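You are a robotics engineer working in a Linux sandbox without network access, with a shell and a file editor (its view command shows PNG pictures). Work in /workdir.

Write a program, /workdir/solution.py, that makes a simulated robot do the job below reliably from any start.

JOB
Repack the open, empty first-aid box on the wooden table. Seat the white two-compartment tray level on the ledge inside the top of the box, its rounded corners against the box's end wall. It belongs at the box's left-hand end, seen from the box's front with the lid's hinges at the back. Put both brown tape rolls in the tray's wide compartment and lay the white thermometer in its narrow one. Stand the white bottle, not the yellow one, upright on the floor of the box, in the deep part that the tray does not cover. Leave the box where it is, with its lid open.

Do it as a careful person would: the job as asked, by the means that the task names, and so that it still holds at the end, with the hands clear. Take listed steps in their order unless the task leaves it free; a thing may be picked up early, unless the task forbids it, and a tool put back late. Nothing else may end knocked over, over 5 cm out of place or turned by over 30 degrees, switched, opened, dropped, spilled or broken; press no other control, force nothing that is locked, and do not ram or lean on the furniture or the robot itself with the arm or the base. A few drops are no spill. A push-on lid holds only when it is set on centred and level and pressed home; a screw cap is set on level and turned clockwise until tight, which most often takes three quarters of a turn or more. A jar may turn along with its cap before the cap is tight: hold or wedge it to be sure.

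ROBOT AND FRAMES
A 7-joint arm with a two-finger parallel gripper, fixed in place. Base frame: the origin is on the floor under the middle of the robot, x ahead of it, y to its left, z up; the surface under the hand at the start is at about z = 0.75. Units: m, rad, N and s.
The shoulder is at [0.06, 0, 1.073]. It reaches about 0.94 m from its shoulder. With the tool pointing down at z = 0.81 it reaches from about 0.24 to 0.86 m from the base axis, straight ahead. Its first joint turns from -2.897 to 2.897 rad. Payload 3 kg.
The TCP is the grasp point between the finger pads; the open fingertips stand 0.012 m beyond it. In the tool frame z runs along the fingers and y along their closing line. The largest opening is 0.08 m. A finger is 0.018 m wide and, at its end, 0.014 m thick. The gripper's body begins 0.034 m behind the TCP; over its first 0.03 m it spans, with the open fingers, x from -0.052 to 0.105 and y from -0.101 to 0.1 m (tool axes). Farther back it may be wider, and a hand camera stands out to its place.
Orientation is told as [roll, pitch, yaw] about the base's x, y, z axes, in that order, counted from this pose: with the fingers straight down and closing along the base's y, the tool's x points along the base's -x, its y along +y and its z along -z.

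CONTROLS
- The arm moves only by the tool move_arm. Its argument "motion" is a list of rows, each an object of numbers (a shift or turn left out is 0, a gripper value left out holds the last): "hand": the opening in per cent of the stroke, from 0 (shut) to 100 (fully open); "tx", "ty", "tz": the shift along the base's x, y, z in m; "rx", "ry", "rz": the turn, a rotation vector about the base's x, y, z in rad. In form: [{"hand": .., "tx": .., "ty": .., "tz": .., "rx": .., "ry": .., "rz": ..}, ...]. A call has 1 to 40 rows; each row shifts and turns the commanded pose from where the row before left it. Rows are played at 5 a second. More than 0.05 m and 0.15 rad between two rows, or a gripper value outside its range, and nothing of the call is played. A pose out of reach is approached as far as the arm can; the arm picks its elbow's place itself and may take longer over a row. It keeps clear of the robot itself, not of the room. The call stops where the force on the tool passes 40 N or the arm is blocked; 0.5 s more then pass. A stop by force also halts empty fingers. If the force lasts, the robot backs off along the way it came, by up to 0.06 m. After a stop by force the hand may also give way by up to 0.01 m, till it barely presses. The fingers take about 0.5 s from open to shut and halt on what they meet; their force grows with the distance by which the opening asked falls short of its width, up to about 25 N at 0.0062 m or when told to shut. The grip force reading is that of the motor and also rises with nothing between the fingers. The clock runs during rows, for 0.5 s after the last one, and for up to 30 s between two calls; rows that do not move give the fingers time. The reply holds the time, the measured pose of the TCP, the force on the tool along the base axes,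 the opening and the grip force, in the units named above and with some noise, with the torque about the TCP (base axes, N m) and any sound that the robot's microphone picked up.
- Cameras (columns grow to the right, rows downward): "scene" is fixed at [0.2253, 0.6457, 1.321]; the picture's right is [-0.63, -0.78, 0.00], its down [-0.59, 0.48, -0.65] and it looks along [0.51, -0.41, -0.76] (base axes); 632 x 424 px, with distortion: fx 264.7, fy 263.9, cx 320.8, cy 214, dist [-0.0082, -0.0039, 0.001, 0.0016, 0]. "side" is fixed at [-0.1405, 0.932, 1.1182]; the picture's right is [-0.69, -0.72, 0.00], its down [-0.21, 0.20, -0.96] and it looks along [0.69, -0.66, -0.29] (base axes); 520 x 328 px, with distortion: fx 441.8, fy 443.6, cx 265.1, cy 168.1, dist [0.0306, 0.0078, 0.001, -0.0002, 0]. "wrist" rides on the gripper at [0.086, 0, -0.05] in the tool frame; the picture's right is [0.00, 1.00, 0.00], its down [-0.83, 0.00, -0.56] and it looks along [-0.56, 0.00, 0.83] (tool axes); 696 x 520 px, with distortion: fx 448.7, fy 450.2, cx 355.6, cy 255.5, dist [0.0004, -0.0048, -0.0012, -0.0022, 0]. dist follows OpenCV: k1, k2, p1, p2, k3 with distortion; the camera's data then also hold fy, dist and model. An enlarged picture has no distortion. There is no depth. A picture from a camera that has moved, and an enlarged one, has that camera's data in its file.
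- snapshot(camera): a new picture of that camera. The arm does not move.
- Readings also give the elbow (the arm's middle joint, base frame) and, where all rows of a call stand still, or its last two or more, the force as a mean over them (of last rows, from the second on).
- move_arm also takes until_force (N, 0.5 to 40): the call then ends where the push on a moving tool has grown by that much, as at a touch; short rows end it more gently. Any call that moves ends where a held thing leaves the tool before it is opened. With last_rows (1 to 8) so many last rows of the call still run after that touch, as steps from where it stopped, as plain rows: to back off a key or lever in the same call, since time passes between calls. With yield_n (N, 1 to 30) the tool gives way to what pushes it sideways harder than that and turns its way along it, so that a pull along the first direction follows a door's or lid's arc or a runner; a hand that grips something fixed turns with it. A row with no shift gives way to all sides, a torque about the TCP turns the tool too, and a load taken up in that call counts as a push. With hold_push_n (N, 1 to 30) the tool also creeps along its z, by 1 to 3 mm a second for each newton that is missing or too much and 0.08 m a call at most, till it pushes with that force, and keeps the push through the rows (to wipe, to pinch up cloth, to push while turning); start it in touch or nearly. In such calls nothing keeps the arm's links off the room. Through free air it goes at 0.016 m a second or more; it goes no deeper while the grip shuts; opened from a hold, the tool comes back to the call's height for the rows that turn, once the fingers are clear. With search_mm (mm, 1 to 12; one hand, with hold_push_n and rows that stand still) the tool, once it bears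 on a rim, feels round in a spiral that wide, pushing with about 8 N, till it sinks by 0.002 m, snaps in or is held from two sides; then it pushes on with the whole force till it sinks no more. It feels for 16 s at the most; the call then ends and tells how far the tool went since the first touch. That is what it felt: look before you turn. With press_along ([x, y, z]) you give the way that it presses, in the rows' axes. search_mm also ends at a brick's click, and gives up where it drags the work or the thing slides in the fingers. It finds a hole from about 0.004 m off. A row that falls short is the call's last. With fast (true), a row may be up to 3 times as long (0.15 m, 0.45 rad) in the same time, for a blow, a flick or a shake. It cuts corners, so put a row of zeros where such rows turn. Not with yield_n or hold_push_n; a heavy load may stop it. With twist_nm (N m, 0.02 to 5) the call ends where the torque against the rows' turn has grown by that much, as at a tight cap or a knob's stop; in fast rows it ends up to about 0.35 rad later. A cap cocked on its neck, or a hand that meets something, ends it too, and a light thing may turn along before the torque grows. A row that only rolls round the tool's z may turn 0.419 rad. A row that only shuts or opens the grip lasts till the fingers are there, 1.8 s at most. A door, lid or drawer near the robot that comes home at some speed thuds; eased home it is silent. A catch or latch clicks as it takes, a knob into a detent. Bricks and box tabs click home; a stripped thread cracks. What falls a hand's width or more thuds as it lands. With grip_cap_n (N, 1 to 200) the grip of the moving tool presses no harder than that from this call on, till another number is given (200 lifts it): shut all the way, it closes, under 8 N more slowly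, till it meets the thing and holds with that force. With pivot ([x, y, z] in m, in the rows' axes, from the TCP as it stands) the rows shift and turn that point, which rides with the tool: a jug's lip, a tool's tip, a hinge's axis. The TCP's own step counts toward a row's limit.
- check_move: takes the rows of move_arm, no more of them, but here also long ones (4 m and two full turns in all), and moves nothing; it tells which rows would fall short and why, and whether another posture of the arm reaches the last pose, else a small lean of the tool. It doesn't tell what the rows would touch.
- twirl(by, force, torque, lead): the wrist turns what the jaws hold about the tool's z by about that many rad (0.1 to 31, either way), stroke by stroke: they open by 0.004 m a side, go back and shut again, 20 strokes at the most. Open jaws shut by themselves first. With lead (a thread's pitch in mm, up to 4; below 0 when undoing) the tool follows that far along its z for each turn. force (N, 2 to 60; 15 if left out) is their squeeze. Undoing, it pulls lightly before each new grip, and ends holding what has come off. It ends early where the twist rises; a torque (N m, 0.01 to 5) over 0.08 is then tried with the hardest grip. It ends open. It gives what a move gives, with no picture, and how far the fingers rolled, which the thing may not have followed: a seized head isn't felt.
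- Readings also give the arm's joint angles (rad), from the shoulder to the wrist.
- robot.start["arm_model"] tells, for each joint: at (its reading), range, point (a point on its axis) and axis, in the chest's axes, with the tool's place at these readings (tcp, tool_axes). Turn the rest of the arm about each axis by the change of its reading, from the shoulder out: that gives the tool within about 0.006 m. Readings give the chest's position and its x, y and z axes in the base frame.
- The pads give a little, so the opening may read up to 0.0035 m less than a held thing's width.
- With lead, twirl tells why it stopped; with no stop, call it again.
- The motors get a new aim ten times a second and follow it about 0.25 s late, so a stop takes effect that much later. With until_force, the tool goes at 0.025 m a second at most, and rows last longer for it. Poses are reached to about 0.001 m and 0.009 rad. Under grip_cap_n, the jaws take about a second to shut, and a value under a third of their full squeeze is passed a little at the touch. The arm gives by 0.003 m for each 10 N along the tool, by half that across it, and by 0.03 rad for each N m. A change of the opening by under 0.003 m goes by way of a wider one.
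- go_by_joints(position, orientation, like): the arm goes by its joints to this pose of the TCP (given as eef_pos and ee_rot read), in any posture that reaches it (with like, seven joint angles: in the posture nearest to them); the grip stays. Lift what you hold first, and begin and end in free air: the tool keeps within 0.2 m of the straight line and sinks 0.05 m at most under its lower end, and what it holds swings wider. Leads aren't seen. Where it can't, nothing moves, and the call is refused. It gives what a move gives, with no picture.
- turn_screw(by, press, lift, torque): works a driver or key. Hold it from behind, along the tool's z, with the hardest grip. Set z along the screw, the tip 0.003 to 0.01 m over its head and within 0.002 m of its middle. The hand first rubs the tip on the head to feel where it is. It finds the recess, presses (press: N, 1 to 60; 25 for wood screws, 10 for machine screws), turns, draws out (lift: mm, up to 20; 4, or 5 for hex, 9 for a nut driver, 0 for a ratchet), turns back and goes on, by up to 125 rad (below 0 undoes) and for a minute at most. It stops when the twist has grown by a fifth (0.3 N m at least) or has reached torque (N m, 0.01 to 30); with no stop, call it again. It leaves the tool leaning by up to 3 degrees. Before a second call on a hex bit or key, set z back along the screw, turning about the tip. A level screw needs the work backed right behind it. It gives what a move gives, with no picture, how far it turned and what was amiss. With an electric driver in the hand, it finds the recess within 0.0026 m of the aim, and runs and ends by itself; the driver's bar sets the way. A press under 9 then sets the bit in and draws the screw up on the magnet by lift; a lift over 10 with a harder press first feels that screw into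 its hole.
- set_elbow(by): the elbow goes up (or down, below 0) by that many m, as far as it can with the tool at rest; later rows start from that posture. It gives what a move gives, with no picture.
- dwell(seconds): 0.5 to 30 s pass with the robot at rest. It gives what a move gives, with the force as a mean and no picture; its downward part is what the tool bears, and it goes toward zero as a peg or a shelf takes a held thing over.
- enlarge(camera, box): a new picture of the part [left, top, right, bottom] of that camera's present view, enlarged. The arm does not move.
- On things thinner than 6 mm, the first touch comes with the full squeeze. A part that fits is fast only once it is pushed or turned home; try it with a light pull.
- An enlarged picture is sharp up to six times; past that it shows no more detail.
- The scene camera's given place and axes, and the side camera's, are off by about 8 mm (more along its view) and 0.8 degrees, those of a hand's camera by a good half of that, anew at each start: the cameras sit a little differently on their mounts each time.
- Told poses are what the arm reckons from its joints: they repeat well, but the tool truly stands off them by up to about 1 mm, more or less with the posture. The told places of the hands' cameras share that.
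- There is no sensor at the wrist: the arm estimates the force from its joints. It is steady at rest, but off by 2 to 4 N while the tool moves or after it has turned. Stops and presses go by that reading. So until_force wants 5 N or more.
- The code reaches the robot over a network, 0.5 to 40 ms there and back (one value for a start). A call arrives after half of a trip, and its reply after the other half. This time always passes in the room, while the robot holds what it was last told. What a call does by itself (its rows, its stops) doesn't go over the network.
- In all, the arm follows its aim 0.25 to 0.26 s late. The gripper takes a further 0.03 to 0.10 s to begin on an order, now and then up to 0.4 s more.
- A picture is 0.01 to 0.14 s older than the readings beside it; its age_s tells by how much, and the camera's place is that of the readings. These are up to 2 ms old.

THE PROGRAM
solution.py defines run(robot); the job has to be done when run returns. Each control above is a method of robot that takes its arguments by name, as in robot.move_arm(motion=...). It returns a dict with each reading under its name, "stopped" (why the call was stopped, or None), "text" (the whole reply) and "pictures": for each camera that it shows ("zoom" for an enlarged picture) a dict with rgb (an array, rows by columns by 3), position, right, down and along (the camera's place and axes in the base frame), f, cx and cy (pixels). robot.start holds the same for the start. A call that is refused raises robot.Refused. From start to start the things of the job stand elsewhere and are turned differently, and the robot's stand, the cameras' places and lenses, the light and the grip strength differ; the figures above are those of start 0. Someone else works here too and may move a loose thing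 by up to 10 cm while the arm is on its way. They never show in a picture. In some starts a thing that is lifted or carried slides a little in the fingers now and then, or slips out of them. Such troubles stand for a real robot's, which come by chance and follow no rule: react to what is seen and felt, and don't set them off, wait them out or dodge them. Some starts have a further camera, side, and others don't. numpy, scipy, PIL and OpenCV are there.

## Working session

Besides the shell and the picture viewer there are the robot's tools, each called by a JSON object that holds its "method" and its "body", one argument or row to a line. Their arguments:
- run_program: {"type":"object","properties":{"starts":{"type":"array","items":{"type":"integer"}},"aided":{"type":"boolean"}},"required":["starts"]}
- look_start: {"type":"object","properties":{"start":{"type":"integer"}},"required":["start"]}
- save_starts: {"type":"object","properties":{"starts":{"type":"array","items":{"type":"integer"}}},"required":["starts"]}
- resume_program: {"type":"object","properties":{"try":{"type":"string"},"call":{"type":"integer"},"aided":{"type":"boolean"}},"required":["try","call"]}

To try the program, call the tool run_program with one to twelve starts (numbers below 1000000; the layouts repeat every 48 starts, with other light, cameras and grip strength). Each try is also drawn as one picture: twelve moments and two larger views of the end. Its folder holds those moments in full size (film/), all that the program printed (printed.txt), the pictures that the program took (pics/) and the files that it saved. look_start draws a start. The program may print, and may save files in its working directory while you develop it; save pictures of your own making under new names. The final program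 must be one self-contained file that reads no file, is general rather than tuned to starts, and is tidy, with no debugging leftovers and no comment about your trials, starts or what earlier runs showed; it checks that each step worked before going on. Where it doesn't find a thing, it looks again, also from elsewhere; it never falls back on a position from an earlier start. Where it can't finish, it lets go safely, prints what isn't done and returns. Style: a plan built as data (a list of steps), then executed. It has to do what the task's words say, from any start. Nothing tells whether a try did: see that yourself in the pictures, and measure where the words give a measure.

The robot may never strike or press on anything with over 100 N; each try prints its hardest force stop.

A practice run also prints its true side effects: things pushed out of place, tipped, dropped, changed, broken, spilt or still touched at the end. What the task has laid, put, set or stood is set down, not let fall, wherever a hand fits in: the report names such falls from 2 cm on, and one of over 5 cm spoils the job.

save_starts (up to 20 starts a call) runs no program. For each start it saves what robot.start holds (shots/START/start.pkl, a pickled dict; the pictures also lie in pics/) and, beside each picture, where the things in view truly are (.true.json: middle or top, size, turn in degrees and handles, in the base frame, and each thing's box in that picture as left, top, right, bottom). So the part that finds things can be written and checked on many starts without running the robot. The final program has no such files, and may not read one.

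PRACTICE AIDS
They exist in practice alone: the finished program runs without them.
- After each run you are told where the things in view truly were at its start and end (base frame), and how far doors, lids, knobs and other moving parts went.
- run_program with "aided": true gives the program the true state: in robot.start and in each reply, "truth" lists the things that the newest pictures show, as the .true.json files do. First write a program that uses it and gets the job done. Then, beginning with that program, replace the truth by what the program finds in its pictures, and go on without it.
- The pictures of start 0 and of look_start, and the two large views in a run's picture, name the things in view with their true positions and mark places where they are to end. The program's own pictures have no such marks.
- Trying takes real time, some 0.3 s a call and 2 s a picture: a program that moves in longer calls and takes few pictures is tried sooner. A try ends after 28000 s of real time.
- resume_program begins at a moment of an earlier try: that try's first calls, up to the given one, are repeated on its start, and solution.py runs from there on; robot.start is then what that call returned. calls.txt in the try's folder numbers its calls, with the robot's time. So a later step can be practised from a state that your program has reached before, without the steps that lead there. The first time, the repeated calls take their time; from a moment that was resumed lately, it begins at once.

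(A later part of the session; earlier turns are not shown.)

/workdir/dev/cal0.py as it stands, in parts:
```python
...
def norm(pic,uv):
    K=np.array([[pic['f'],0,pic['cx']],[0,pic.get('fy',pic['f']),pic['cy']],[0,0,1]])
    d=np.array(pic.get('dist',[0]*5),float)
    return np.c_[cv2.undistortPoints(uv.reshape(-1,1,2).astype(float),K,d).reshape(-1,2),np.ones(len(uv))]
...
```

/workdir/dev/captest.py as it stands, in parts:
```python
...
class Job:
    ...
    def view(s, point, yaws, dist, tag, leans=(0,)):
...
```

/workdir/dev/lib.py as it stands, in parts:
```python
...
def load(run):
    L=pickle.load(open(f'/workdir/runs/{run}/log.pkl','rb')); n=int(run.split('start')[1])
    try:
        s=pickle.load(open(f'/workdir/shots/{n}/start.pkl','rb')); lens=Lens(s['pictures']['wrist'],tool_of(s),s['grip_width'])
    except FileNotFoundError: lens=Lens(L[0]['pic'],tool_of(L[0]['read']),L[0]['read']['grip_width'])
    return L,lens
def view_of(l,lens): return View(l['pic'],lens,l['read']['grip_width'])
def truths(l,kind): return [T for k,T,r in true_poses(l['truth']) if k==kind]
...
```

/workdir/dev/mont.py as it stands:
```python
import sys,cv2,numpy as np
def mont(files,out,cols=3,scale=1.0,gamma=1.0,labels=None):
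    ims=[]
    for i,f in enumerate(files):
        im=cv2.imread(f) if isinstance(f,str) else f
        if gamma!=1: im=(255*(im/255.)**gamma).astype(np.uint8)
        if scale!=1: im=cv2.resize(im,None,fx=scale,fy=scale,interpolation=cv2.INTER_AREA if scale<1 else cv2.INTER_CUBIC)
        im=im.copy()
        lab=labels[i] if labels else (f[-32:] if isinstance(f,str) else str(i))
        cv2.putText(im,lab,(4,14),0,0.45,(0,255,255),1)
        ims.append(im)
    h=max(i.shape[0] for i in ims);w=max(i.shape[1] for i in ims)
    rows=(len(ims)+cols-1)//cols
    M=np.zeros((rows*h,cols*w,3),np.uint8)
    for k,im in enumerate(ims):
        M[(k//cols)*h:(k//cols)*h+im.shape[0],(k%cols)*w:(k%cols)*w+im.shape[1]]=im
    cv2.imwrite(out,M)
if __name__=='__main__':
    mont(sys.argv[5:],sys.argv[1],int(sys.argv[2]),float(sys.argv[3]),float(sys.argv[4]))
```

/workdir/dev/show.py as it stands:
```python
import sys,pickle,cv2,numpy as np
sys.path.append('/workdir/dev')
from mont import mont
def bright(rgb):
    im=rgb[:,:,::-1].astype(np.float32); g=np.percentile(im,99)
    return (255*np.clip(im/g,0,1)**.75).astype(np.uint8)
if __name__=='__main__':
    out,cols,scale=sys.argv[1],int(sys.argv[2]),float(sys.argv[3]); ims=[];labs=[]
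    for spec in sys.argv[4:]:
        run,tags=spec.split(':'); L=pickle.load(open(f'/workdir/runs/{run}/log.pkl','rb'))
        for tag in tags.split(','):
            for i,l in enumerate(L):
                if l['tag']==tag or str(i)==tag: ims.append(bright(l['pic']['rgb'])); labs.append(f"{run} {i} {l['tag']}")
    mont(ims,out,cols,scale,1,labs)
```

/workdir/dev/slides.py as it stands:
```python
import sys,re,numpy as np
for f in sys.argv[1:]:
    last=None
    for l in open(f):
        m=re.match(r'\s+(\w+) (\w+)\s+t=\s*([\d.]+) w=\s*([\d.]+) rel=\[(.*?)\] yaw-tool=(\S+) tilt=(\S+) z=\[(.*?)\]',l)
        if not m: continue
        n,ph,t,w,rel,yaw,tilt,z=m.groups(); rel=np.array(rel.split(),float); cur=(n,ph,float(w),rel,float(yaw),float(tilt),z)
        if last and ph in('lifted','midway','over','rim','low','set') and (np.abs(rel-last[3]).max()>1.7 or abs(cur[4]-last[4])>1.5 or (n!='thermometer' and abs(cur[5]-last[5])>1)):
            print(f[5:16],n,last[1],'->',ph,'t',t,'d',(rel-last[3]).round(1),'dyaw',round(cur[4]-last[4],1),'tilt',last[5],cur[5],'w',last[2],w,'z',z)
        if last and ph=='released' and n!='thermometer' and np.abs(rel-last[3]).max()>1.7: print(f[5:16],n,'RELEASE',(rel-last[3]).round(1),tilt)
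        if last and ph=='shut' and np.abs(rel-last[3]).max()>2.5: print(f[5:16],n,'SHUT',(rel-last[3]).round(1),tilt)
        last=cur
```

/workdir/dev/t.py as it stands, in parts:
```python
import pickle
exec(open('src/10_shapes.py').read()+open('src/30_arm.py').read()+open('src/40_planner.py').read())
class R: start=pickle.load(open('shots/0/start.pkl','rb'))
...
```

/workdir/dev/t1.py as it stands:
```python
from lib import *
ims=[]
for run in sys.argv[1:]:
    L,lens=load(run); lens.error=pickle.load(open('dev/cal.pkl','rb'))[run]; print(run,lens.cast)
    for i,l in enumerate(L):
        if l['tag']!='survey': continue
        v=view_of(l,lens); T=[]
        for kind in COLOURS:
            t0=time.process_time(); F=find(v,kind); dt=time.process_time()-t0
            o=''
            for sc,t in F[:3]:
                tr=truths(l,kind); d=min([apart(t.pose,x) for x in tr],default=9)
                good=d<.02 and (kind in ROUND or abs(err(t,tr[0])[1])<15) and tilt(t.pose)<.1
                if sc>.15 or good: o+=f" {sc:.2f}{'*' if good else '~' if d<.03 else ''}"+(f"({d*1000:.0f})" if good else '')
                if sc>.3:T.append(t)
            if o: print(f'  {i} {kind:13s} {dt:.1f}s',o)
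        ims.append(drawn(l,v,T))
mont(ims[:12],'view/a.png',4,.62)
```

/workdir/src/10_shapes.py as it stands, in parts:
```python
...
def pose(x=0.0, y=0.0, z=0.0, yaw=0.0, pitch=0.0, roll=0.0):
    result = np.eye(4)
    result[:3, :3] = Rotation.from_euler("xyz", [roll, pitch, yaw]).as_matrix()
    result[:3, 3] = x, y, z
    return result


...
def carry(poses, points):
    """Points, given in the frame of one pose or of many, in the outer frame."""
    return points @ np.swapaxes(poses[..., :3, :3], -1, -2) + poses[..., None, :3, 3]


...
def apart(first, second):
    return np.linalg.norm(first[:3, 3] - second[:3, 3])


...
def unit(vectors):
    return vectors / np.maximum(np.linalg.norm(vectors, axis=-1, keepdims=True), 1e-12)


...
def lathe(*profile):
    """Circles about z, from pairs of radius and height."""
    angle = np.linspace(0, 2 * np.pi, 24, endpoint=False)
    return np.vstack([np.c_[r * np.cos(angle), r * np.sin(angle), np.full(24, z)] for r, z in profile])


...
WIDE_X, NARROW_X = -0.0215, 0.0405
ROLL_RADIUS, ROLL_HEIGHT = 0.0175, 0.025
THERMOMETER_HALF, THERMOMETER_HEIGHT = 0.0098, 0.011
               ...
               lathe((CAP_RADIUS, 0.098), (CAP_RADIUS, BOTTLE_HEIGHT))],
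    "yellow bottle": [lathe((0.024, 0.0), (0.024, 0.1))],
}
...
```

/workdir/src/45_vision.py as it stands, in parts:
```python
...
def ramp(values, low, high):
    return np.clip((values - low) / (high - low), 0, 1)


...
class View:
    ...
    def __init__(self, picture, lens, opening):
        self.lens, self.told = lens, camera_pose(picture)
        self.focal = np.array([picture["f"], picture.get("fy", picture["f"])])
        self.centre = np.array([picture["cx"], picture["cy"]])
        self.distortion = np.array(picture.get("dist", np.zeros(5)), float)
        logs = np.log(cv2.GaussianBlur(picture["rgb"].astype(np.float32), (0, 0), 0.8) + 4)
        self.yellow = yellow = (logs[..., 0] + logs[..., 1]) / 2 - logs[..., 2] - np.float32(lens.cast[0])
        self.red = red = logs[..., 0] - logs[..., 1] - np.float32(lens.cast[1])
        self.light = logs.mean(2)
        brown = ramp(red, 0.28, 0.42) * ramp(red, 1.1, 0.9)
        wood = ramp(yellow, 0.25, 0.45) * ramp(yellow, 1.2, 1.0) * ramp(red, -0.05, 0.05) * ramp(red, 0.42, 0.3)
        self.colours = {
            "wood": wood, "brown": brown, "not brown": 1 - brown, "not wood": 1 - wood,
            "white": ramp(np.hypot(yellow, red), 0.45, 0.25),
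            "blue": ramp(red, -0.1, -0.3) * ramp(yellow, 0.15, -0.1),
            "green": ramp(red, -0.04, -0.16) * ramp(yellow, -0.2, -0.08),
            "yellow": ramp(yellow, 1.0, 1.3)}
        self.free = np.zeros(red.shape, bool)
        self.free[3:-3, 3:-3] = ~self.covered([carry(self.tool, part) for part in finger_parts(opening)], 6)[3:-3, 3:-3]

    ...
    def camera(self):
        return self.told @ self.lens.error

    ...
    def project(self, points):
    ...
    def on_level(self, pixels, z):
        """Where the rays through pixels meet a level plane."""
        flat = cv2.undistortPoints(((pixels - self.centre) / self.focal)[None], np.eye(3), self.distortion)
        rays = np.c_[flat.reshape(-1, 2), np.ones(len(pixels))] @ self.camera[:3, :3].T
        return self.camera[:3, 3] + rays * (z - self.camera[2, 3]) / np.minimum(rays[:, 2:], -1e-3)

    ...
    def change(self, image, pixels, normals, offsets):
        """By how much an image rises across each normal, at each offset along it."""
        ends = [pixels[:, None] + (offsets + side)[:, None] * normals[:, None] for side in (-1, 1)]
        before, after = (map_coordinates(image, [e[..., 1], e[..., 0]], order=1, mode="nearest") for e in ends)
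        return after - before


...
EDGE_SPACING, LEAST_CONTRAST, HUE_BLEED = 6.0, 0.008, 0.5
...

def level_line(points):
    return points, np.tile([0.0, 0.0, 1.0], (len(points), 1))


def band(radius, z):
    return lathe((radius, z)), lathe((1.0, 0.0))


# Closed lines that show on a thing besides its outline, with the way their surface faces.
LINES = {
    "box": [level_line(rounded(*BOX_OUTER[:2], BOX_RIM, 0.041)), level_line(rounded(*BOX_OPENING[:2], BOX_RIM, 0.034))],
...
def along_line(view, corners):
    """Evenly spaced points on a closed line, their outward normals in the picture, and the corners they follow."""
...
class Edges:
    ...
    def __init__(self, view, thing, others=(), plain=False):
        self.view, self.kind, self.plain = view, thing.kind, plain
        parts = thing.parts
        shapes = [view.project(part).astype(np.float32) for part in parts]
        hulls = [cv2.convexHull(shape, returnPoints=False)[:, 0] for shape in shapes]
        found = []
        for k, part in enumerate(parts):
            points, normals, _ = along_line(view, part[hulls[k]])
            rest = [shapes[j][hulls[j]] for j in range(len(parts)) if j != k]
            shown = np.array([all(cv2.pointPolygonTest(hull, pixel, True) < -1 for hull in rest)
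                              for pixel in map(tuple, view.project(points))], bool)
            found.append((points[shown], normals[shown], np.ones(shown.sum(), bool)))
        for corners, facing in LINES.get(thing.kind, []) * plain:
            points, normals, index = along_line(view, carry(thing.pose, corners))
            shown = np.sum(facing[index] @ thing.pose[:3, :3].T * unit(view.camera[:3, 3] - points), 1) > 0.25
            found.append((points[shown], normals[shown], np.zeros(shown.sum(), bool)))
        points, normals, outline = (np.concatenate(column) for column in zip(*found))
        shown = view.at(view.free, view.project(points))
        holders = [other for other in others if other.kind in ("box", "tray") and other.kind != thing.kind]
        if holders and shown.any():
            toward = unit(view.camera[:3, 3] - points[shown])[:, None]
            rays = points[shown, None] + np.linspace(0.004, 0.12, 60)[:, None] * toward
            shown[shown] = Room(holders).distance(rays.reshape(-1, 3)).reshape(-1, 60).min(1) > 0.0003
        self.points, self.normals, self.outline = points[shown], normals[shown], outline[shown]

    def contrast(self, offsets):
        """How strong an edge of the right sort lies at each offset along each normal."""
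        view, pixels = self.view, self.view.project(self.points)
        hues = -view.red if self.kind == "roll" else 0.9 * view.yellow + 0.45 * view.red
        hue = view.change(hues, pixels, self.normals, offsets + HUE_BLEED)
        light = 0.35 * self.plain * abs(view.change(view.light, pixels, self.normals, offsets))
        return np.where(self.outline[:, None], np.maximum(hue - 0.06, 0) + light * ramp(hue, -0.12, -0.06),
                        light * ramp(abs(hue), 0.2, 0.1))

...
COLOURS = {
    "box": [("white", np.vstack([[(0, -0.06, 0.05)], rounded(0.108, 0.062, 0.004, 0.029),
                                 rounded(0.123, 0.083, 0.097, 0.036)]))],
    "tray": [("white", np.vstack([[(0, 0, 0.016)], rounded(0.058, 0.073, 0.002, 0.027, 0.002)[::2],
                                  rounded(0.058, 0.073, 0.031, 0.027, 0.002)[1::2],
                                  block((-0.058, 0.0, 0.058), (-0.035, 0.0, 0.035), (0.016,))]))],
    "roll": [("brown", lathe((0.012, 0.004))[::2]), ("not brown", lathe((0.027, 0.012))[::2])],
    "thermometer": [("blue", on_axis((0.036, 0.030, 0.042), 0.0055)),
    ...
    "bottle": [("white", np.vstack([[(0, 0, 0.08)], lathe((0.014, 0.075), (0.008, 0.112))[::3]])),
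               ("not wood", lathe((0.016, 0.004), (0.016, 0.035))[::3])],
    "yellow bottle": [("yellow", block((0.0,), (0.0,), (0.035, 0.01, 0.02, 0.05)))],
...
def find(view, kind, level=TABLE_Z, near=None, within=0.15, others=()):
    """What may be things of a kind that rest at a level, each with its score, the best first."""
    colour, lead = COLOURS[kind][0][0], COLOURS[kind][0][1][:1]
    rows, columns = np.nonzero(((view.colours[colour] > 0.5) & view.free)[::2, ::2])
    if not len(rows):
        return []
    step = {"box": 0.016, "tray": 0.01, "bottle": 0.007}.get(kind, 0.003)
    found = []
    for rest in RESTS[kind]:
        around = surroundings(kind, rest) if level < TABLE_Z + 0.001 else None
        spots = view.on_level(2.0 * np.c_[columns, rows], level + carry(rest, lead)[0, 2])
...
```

View /workdir/view/a.png

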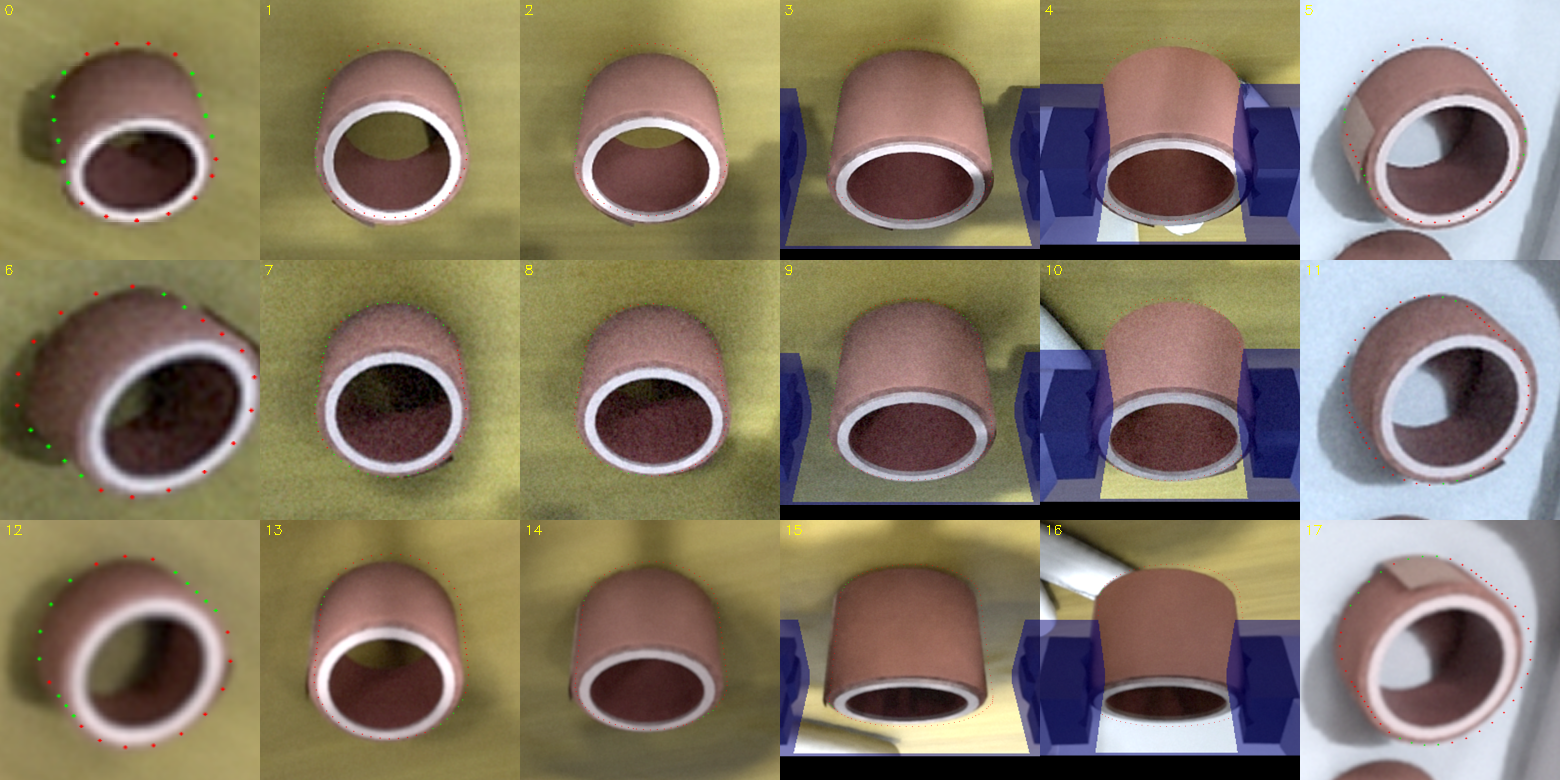

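```bash
cd /workdir && cat > dev/t4.py <<'PYEOF'
from lib import *
cal=pickle.load(open('dev/cal.pkl','rb'))
ims=[]
for run in ['007_start0','008_start3','008_start6','008_start13','008_start15']:
    L,lens=load(run); lens.error=cal[run]
    l=[l for l in L if l['tag']=='roll0 hover'][0]; v=view_of(l,lens)
    T=min(truths(l,'roll'),key=lambda T:apart(T,v.tool))
    # centre on the ring
    best=max(((np.mean(v.at(v.light,v.project(carry(T,lathe((.0143,.025))+[dx,dy,0])))),dx,dy) for dx in np.arange(-.003,.003,.0002) for dy in np.arange(-.003,.003,.0002)))
    rs=np.arange(.011,.019,.0004)
    prof=[np.median(v.at(v.red,v.project(carry(T,lathe((r,.025))+[best[1],best[2],0])))) for r in rs]
    print(run,np.array(best[1:])*1000,np.array(prof))
    for l in L:
        if l['tag'] in('survey','bottle hover') and truths(l,'bottle'):
            v=view_of(l,lens); T=truths(l,'bottle')[0]
            P=carry(T,lathe(*[(.021,z) for z in np.arange(.014,.052,.004)])); n=unit((P-T[:3,3])*[1,1,0]); P=P[np.sum(n*unit(v.camera[:3,3]-P),1)>.2]
            if len(P)>20:
                u=v.project(P); print('   label',l['tag'],np.percentile(v.at(v.yellow,u),[10,30,50,70,90]),np.percentile(v.at(v.red,u),[10,30,50,70,90]),np.percentile(v.at(v.light,u)-v.at(v.light,v.project(carry(T,np.array([[0,0,.08]])))),[10,50,90]))
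    l=L[0]; im=bright(l['pic']['rgb']); v=view_of(l,lens); r,c=np.nonzero(v.colours['yellow']>.5)
    if len(r): r,c=int(np.median(r)),int(np.median(c)); ims.append(cv2.resize(cv2.copyMakeBorder(im,70,70,70,70,0)[r:r+140,c:c+140],None,fx=2,fy=2)); print('  yellow px',(v.colours['yellow']>.5).sum(),v.yellow[r,c],v.red[r,c], np.linalg.norm(v.on_level(np.array([[c,r]],float),.78)-v.camera[:3,3]))
print(rs*1000)
mont(ims,'view/a.png',6,1)
PYEOF
python3 dev/t4.py; python3 dev/slides.py 2>&1 | tail -50
```

```text
007_start0 [-0.8  1.8] [0.59 0.59 0.58 0.51 0.48 0.27 0.18 0.15 0.14 0.14 0.15 0.18 0.24 0.32 0.36 0.39 0.36 0.31 0.24 0.2 ]
   label survey [0.74 0.74 0.74 0.74 0.74] [0.15 0.15 0.15 0.15 0.15] [0. 0. 0.]
   label survey [0.31 0.41 0.45 0.51 0.62] [-0.04  0.    0.02  0.04  0.07] [-1.28 -1.02 -0.57]
   label survey [0.27 0.38 0.45 0.59 0.67] [0.02 0.03 0.05 0.06 0.07] [-1.11 -0.78 -0.49]
   label survey [0.09 0.18 0.24 0.31 0.48] [-0.15 -0.09 -0.04  0.    0.02] [-1.48 -0.88 -0.29]
   label bottle hover [0.23 0.36 0.4  0.46 0.6 ] [0.02 0.04 0.05 0.07 0.09] [-0.89 -0.67 -0.29]
  yellow px 1058 3.1489804 0.19785881 0.6443480764046772
008_start3 [-0.6  0.4] [0.66 0.62 0.58 0.48 0.35 0.24 0.19 0.17 0.16 0.16 0.17 0.21 0.28 0.35 0.4  0.4  0.35 0.28 0.23 0.2 ]
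   label survey [0.72 0.75 0.79 0.79 0.79] [0.15 0.15 0.15 0.15 0.18] [-0.09 -0.09  0.02]
   label survey [0.18 0.26 0.34 0.47 0.62] [-0.11 -0.06 -0.02  0.02  0.05] [-1.51 -1.11 -0.53]
   label survey [0.14 0.23 0.34 0.43 0.54] [-0.12 -0.06 -0.    0.02  0.05] [-1.39 -1.03 -0.43]
   label survey [0.14 0.34 0.44 0.51 0.57] [-0.22 -0.15 -0.11 -0.03  0.05] [-1.55 -1.21 -0.15]
   label bottle hover [0.19 0.3  0.44 0.6  0.64] [-0.01  0.03  0.05  0.06  0.09] [-1.13 -0.95 -0.34]
  yellow px 1061 3.2219515 0.19679046 0.6468987265119592
008_start6 [-0.4  1.4] [0.72 0.7  0.65 0.53 0.36 0.24 0.18 0.16 0.16 0.16 0.17 0.22 0.3  0.37 0.42 0.41 0.38 0.29 0.24 0.21]
   label survey [0.7  0.7  0.72 0.73 0.75] [0.18 0.18 0.18 0.19 0.2 ] [-0.03 -0.01  0.05]
   label survey [0.24 0.32 0.38 0.49 0.63] [-0.06 -0.01  0.02  0.05  0.1 ] [-1.46 -0.95 -0.45]
   label survey [0.22 0.28 0.34 0.44 0.57] [-0.06 -0.    0.01  0.04  0.09] [-1.36 -0.97 -0.53]
   label survey [0.08 0.17 0.37 0.53 0.78] [-0.02  0.03  0.05  0.1   0.18] [-0.92 -0.11  0.01]
   label bottle hover [0.25 0.39 0.51 0.63 0.7 ] [0.05 0.07 0.08 0.1  0.12] [-1.09 -0.86 -0.41]
  yellow px 1013 3.1550937 0.19972777 0.6796543614067438
008_start13 [ 0.6 -1. ] [0.76 0.74 0.72 0.64 0.56 0.29 0.17 0.14 0.13 0.13 0.14 0.16 0.22 0.32 0.39 0.39 0.34 0.19 0.16 0.16]
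   label survey [0.18 0.25 0.31 0.37 0.49] [-0.03 -0.01  0.01  0.03  0.06] [-1.06 -0.72 -0.35]
   label survey [0.18 0.24 0.29 0.4  0.57] [-0.09 -0.03 -0.01  0.03  0.05] [-1.28 -0.91 -0.51]
   label survey [0.71 0.71 0.71 0.71 0.71] [0.19 0.19 0.19 0.19 0.19] [0. 0. 0.]
   label survey [0.79 0.79 0.79 0.79 0.79] [0.15 0.15 0.15 0.15 0.15] [0. 0. 0.]
   label bottle hover [0.07 0.18 0.19 0.65 0.69] [0.02 0.03 0.04 0.04 0.09] [-1.   -0.24  0.01]
  yellow px 2 1.1914222 0.16688347 0.865322048344563
008_start15 [-0.6  0.2] [0.66 0.64 0.62 0.52 0.32 0.22 0.16 0.15 0.14 0.15 0.15 0.19 0.27 0.33 0.39 0.38 0.33 0.26 0.21 0.19]
   label survey [0.71 0.71 0.74 0.75 0.77] [0.17 0.17 0.18 0.18 0.18] [-0.05 -0.01  0.  ]
   label survey [0.18 0.28 0.46 0.57 0.57] [0.02 0.03 0.04 0.05 0.05] [-1.66 -1.53 -1.03]
   label survey [0.75 0.77 0.78 0.79 0.8 ] [0.16 0.16 0.16 0.17 0.18] [0.02 0.06 0.12]
  yellow px 1127 3.238099 0.19169593 0.6349488209129113
[11.  11.4 11.8 12.2 12.6 13.  13.4 13.8 14.2 14.6 15.  15.4 15.8 16.2 16.6 17.  17.4 17.8 18.2 18.6]
```

View /workdir/view/a.png

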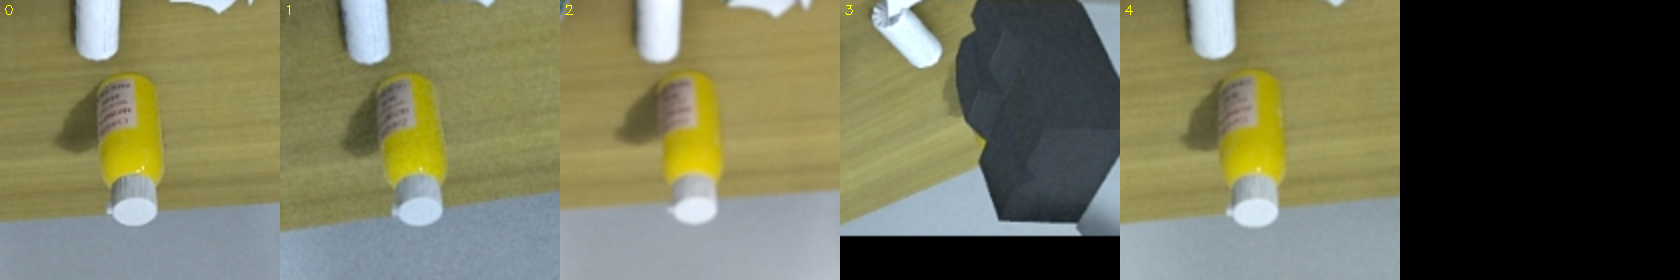

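```bash
cd /workdir && python3 - <<'PYEOF'
s=open('src/45_vision.py').read()
def rep(a,b):
    global s
    assert s.count(a)==1,(a,s.count(a))
    s=s.replace(a,b)
rep('''            "green": ramp(red, -0.04, -0.16) * ramp(yellow, -0.2, -0.08),
            "yellow": ramp(yellow, 1.0, 1.3)}''','''            "pale": ramp(yellow + red, 0.8, 0.6),
            "olive": ramp(red, 0.15, 0.1) * ramp(yellow, 0.0, 0.15) * ramp(np.median(self.light) - self.light, 0.1, 0.4),
            "yellow": ramp(yellow, 1.3, 1.8)}''')
rep('''def level_line(points):
    return points, np.tile([0.0, 0.0, 1.0], (len(points), 1))


def band(radius, z):
    return lathe((radius, z)), lathe((1.0, 0.0))


# Closed lines that show on a thing besides its outline, with the way their surface faces.
LINES = {''','''def level_line(points, by_hue=False, up=1):
    return points[::up], np.tile([0.0, 0.0, up], (len(points), 1)), by_hue


def band(radius, z):
    return lathe((radius, z)), lathe((1.0, 0.0)), False


# Mixtures of yellow and red that rise from a thing to what lies round it.
HUES = {"roll": [(0.0, -1.0), (0.8, -0.8)], "yellow bottle": [(-0.5, 0.0)]}
AGAINST_WOOD = [(0.9, 0.45)]

# Closed lines that show on a thing besides its outline, the way their surface faces, and whether hue marks them.
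LINES = {
    "roll": [level_line(lathe((CORE_RADIUS, ROLL_HEIGHT)), True), level_line(lathe((CORE_RADIUS, 0.0)), True, -1)],''')
rep('''        for corners, facing in LINES.get(thing.kind, []) * plain:
            points, normals, index = along_line(view, carry(thing.pose, corners))
            shown = np.sum(facing[index] @ thing.pose[:3, :3].T * unit(view.camera[:3, 3] - points), 1) > 0.25
            found.append((points[shown], normals[shown], np.zeros(shown.sum(), bool)))
        points, normals, outline = (np.concatenate(column) for column in zip(*found))''','''        for corners, facing, by_hue in LINES.get(thing.kind, []):
            points, normals, index = along_line(view, carry(thing.pose, corners))
            shown = np.sum(facing[index] @ thing.pose[:3, :3].T * unit(view.camera[:3, 3] - points), 1) > 0.25
            shown &= plain or by_hue
            found.append((points[shown], -normals[shown], np.full(shown.sum(), by_hue)))
        points, normals, by_hue = (np.concatenate(column) for column in zip(*found))''')
rep("self.points, self.normals, self.outline = points[shown], normals[shown], outline[shown]","self.points, self.normals, self.by_hue = points[shown], normals[shown], by_hue[shown]")
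rep('''        hues = -view.red if self.kind == "roll" else 0.9 * view.yellow + 0.45 * view.red
        hue = view.change(hues, pixels, self.normals, offsets + HUE_BLEED)
''','''        yellow, red = (view.change(image, pixels, self.normals, offsets + HUE_BLEED) for image in (view.yellow, view.red))
        hue = np.max([a * yellow + b * red for a, b in HUES.get(self.kind, AGAINST_WOOD)], 0)
''')
rep("np.where(self.outline[:, None]","np.where(self.by_hue[:, None]")
rep('''    "roll": [("brown", lathe((0.012, 0.004))[::2]), ("not brown", lathe((0.027, 0.012))[::2])],''','''    "roll": [("brown", lathe((0.012, 0.004))[::2]), ("not brown", lathe((0.027, 0.012))[::2])],''')
rep('''("not wood", lathe((0.016, 0.004), (0.016, 0.035))[::3])],''','''("olive", np.stack([lathe((0.018, z))[::3] for z in (0.012, 0.024, 0.036)], 1))],''')
s=s.replace(', "not wood": 1 - wood','').replace('''            "pale": ramp(yellow + red, 0.8, 0.6),
''','')
rep('''    colour, lead = COLOURS[kind][0][0], COLOURS[kind][0][1][:1]''','''    colour, lead = COLOURS[kind][0][0], COLOURS[kind][0][1][:1]''')
open('src/45_vision.py','w').write(s)
s=open('src/10_shapes.py').read()
rep("ROLL_RADIUS, ROLL_HEIGHT = 0.0175, 0.025","ROLL_RADIUS, CORE_RADIUS, ROLL_HEIGHT = 0.0175, 0.0127, 0.025")
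rep('''[lathe((0.024, 0.0), (0.024, 0.1))]''','''[lathe((0.021, 0.0), (0.021, 0.075), (0.015, 0.1))]''')
s=s.replace("0.006)]\n\n\n\ndef","0.006)]\n\n\ndef")
open('src/10_shapes.py','w').write(s)
PYEOF
python3 dev/t1.py 007_start0 008_start6 008_start13 | grep -v "tray\|box"
```

```text
007_start0 [-0.12 -0.11]
  0 thermometer   0.5s  0.25 0.23 0.22
  0 yellow bottle 0.1s  0.17
  1 roll          0.2s  0.67*(4) 0.45*(5) 0.44~
  1 thermometer   0.1s  0.90*(2) 0.25*(15)
  1 bottle        1.5s  0.61*(1) 0.16 0.16
  1 yellow bottle 0.1s  0.15
  2 roll          0.2s  0.76*(4) 0.71*(4) 0.68*(3)
  2 thermometer   0.1s  0.89*(2) 0.34*(15)
  2 bottle        1.3s  0.15
  3 roll          0.2s  0.66*(3) 0.51~ 0.41~
008_start6 [-0.11 -0.07]
  0 thermometer   0.4s  0.27 0.26 0.26
  1 roll          0.2s  0.61*(1) 0.58*(3) 0.57*(3)
  1 thermometer   0.1s  0.61*(2)
  1 bottle        1.8s  0.72*(3) 0.33 0.31
  1 yellow bottle 0.0s  0.22
  2 roll          0.1s  0.59*(1) 0.40~ 0.37~
  2 thermometer   0.1s  0.00*(2)
  2 bottle        1.3s  0.75*(2) 0.40 0.40
008_start13 [-0.16 -0.14]
  0 thermometer   0.3s  0.36 0.34 0.33
  0 bottle        1.3s  0.65*(1)
  1 roll          0.1s  0.69*(1) 0.41~ 0.40~
  1 thermometer   0.3s  0.26 0.25 0.19
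  1 bottle        1.5s  0.68*(1) 0.64*(1) 0.23
  2 roll          0.2s  0.72*(1) 0.46*(4) 0.35~
  2 thermometer   0.1s  0.96*(2)
  2 bottle        1.3s  0.25
  3 roll          0.2s  0.55*(3) 0.27~ 0.27~
  3 thermometer   0.1s  0.95*(2)
```

View /workdir/view/a.png

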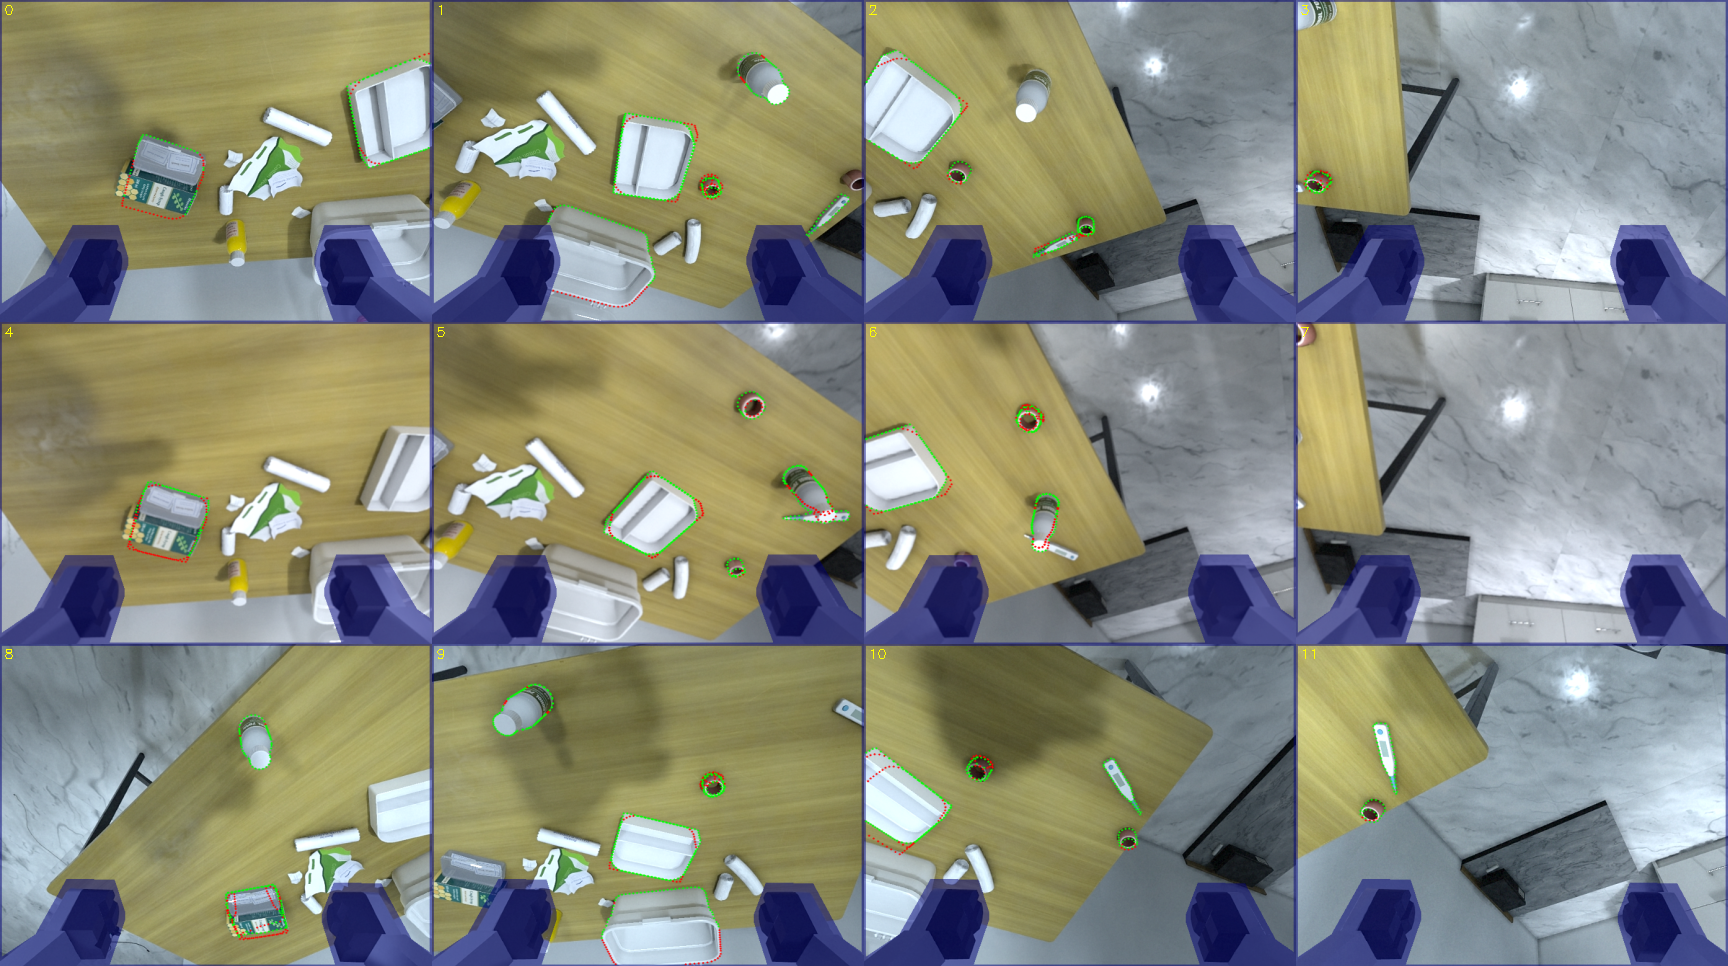

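```bash
cd /workdir && grep -n "olive\|HUES\|CORE_RADIUS" src/*.py
```

```text
src/10_shapes.py:123:ROLL_RADIUS, CORE_RADIUS, ROLL_HEIGHT = 0.0175, 0.0127, 0.025
src/45_vision.py:45:            "olive": ramp(red, 0.15, 0.1) * ramp(yellow, 0.0, 0.15) * ramp(np.median(self.light) - self.light, 0.1, 0.4),
src/45_vision.py:111:HUES = {"roll": [(0.0, -1.0), (0.8, -0.8)], "yellow bottle": [(-0.5, 0.0)]}
src/45_vision.py:116:    "roll": [level_line(lathe((CORE_RADIUS, ROLL_HEIGHT)), True), level_line(lathe((CORE_RADIUS, 0.0)), True, -1)],
src/45_vision.py:174:        hue = np.max([a * yellow + b * red for a, b in HUES.get(self.kind, AGAINST_WOOD)], 0)
src/45_vision.py:260:               ("olive", np.stack([lathe((0.018, z))[::3] for z in (0.012, 0.024, 0.036)], 1))],
```

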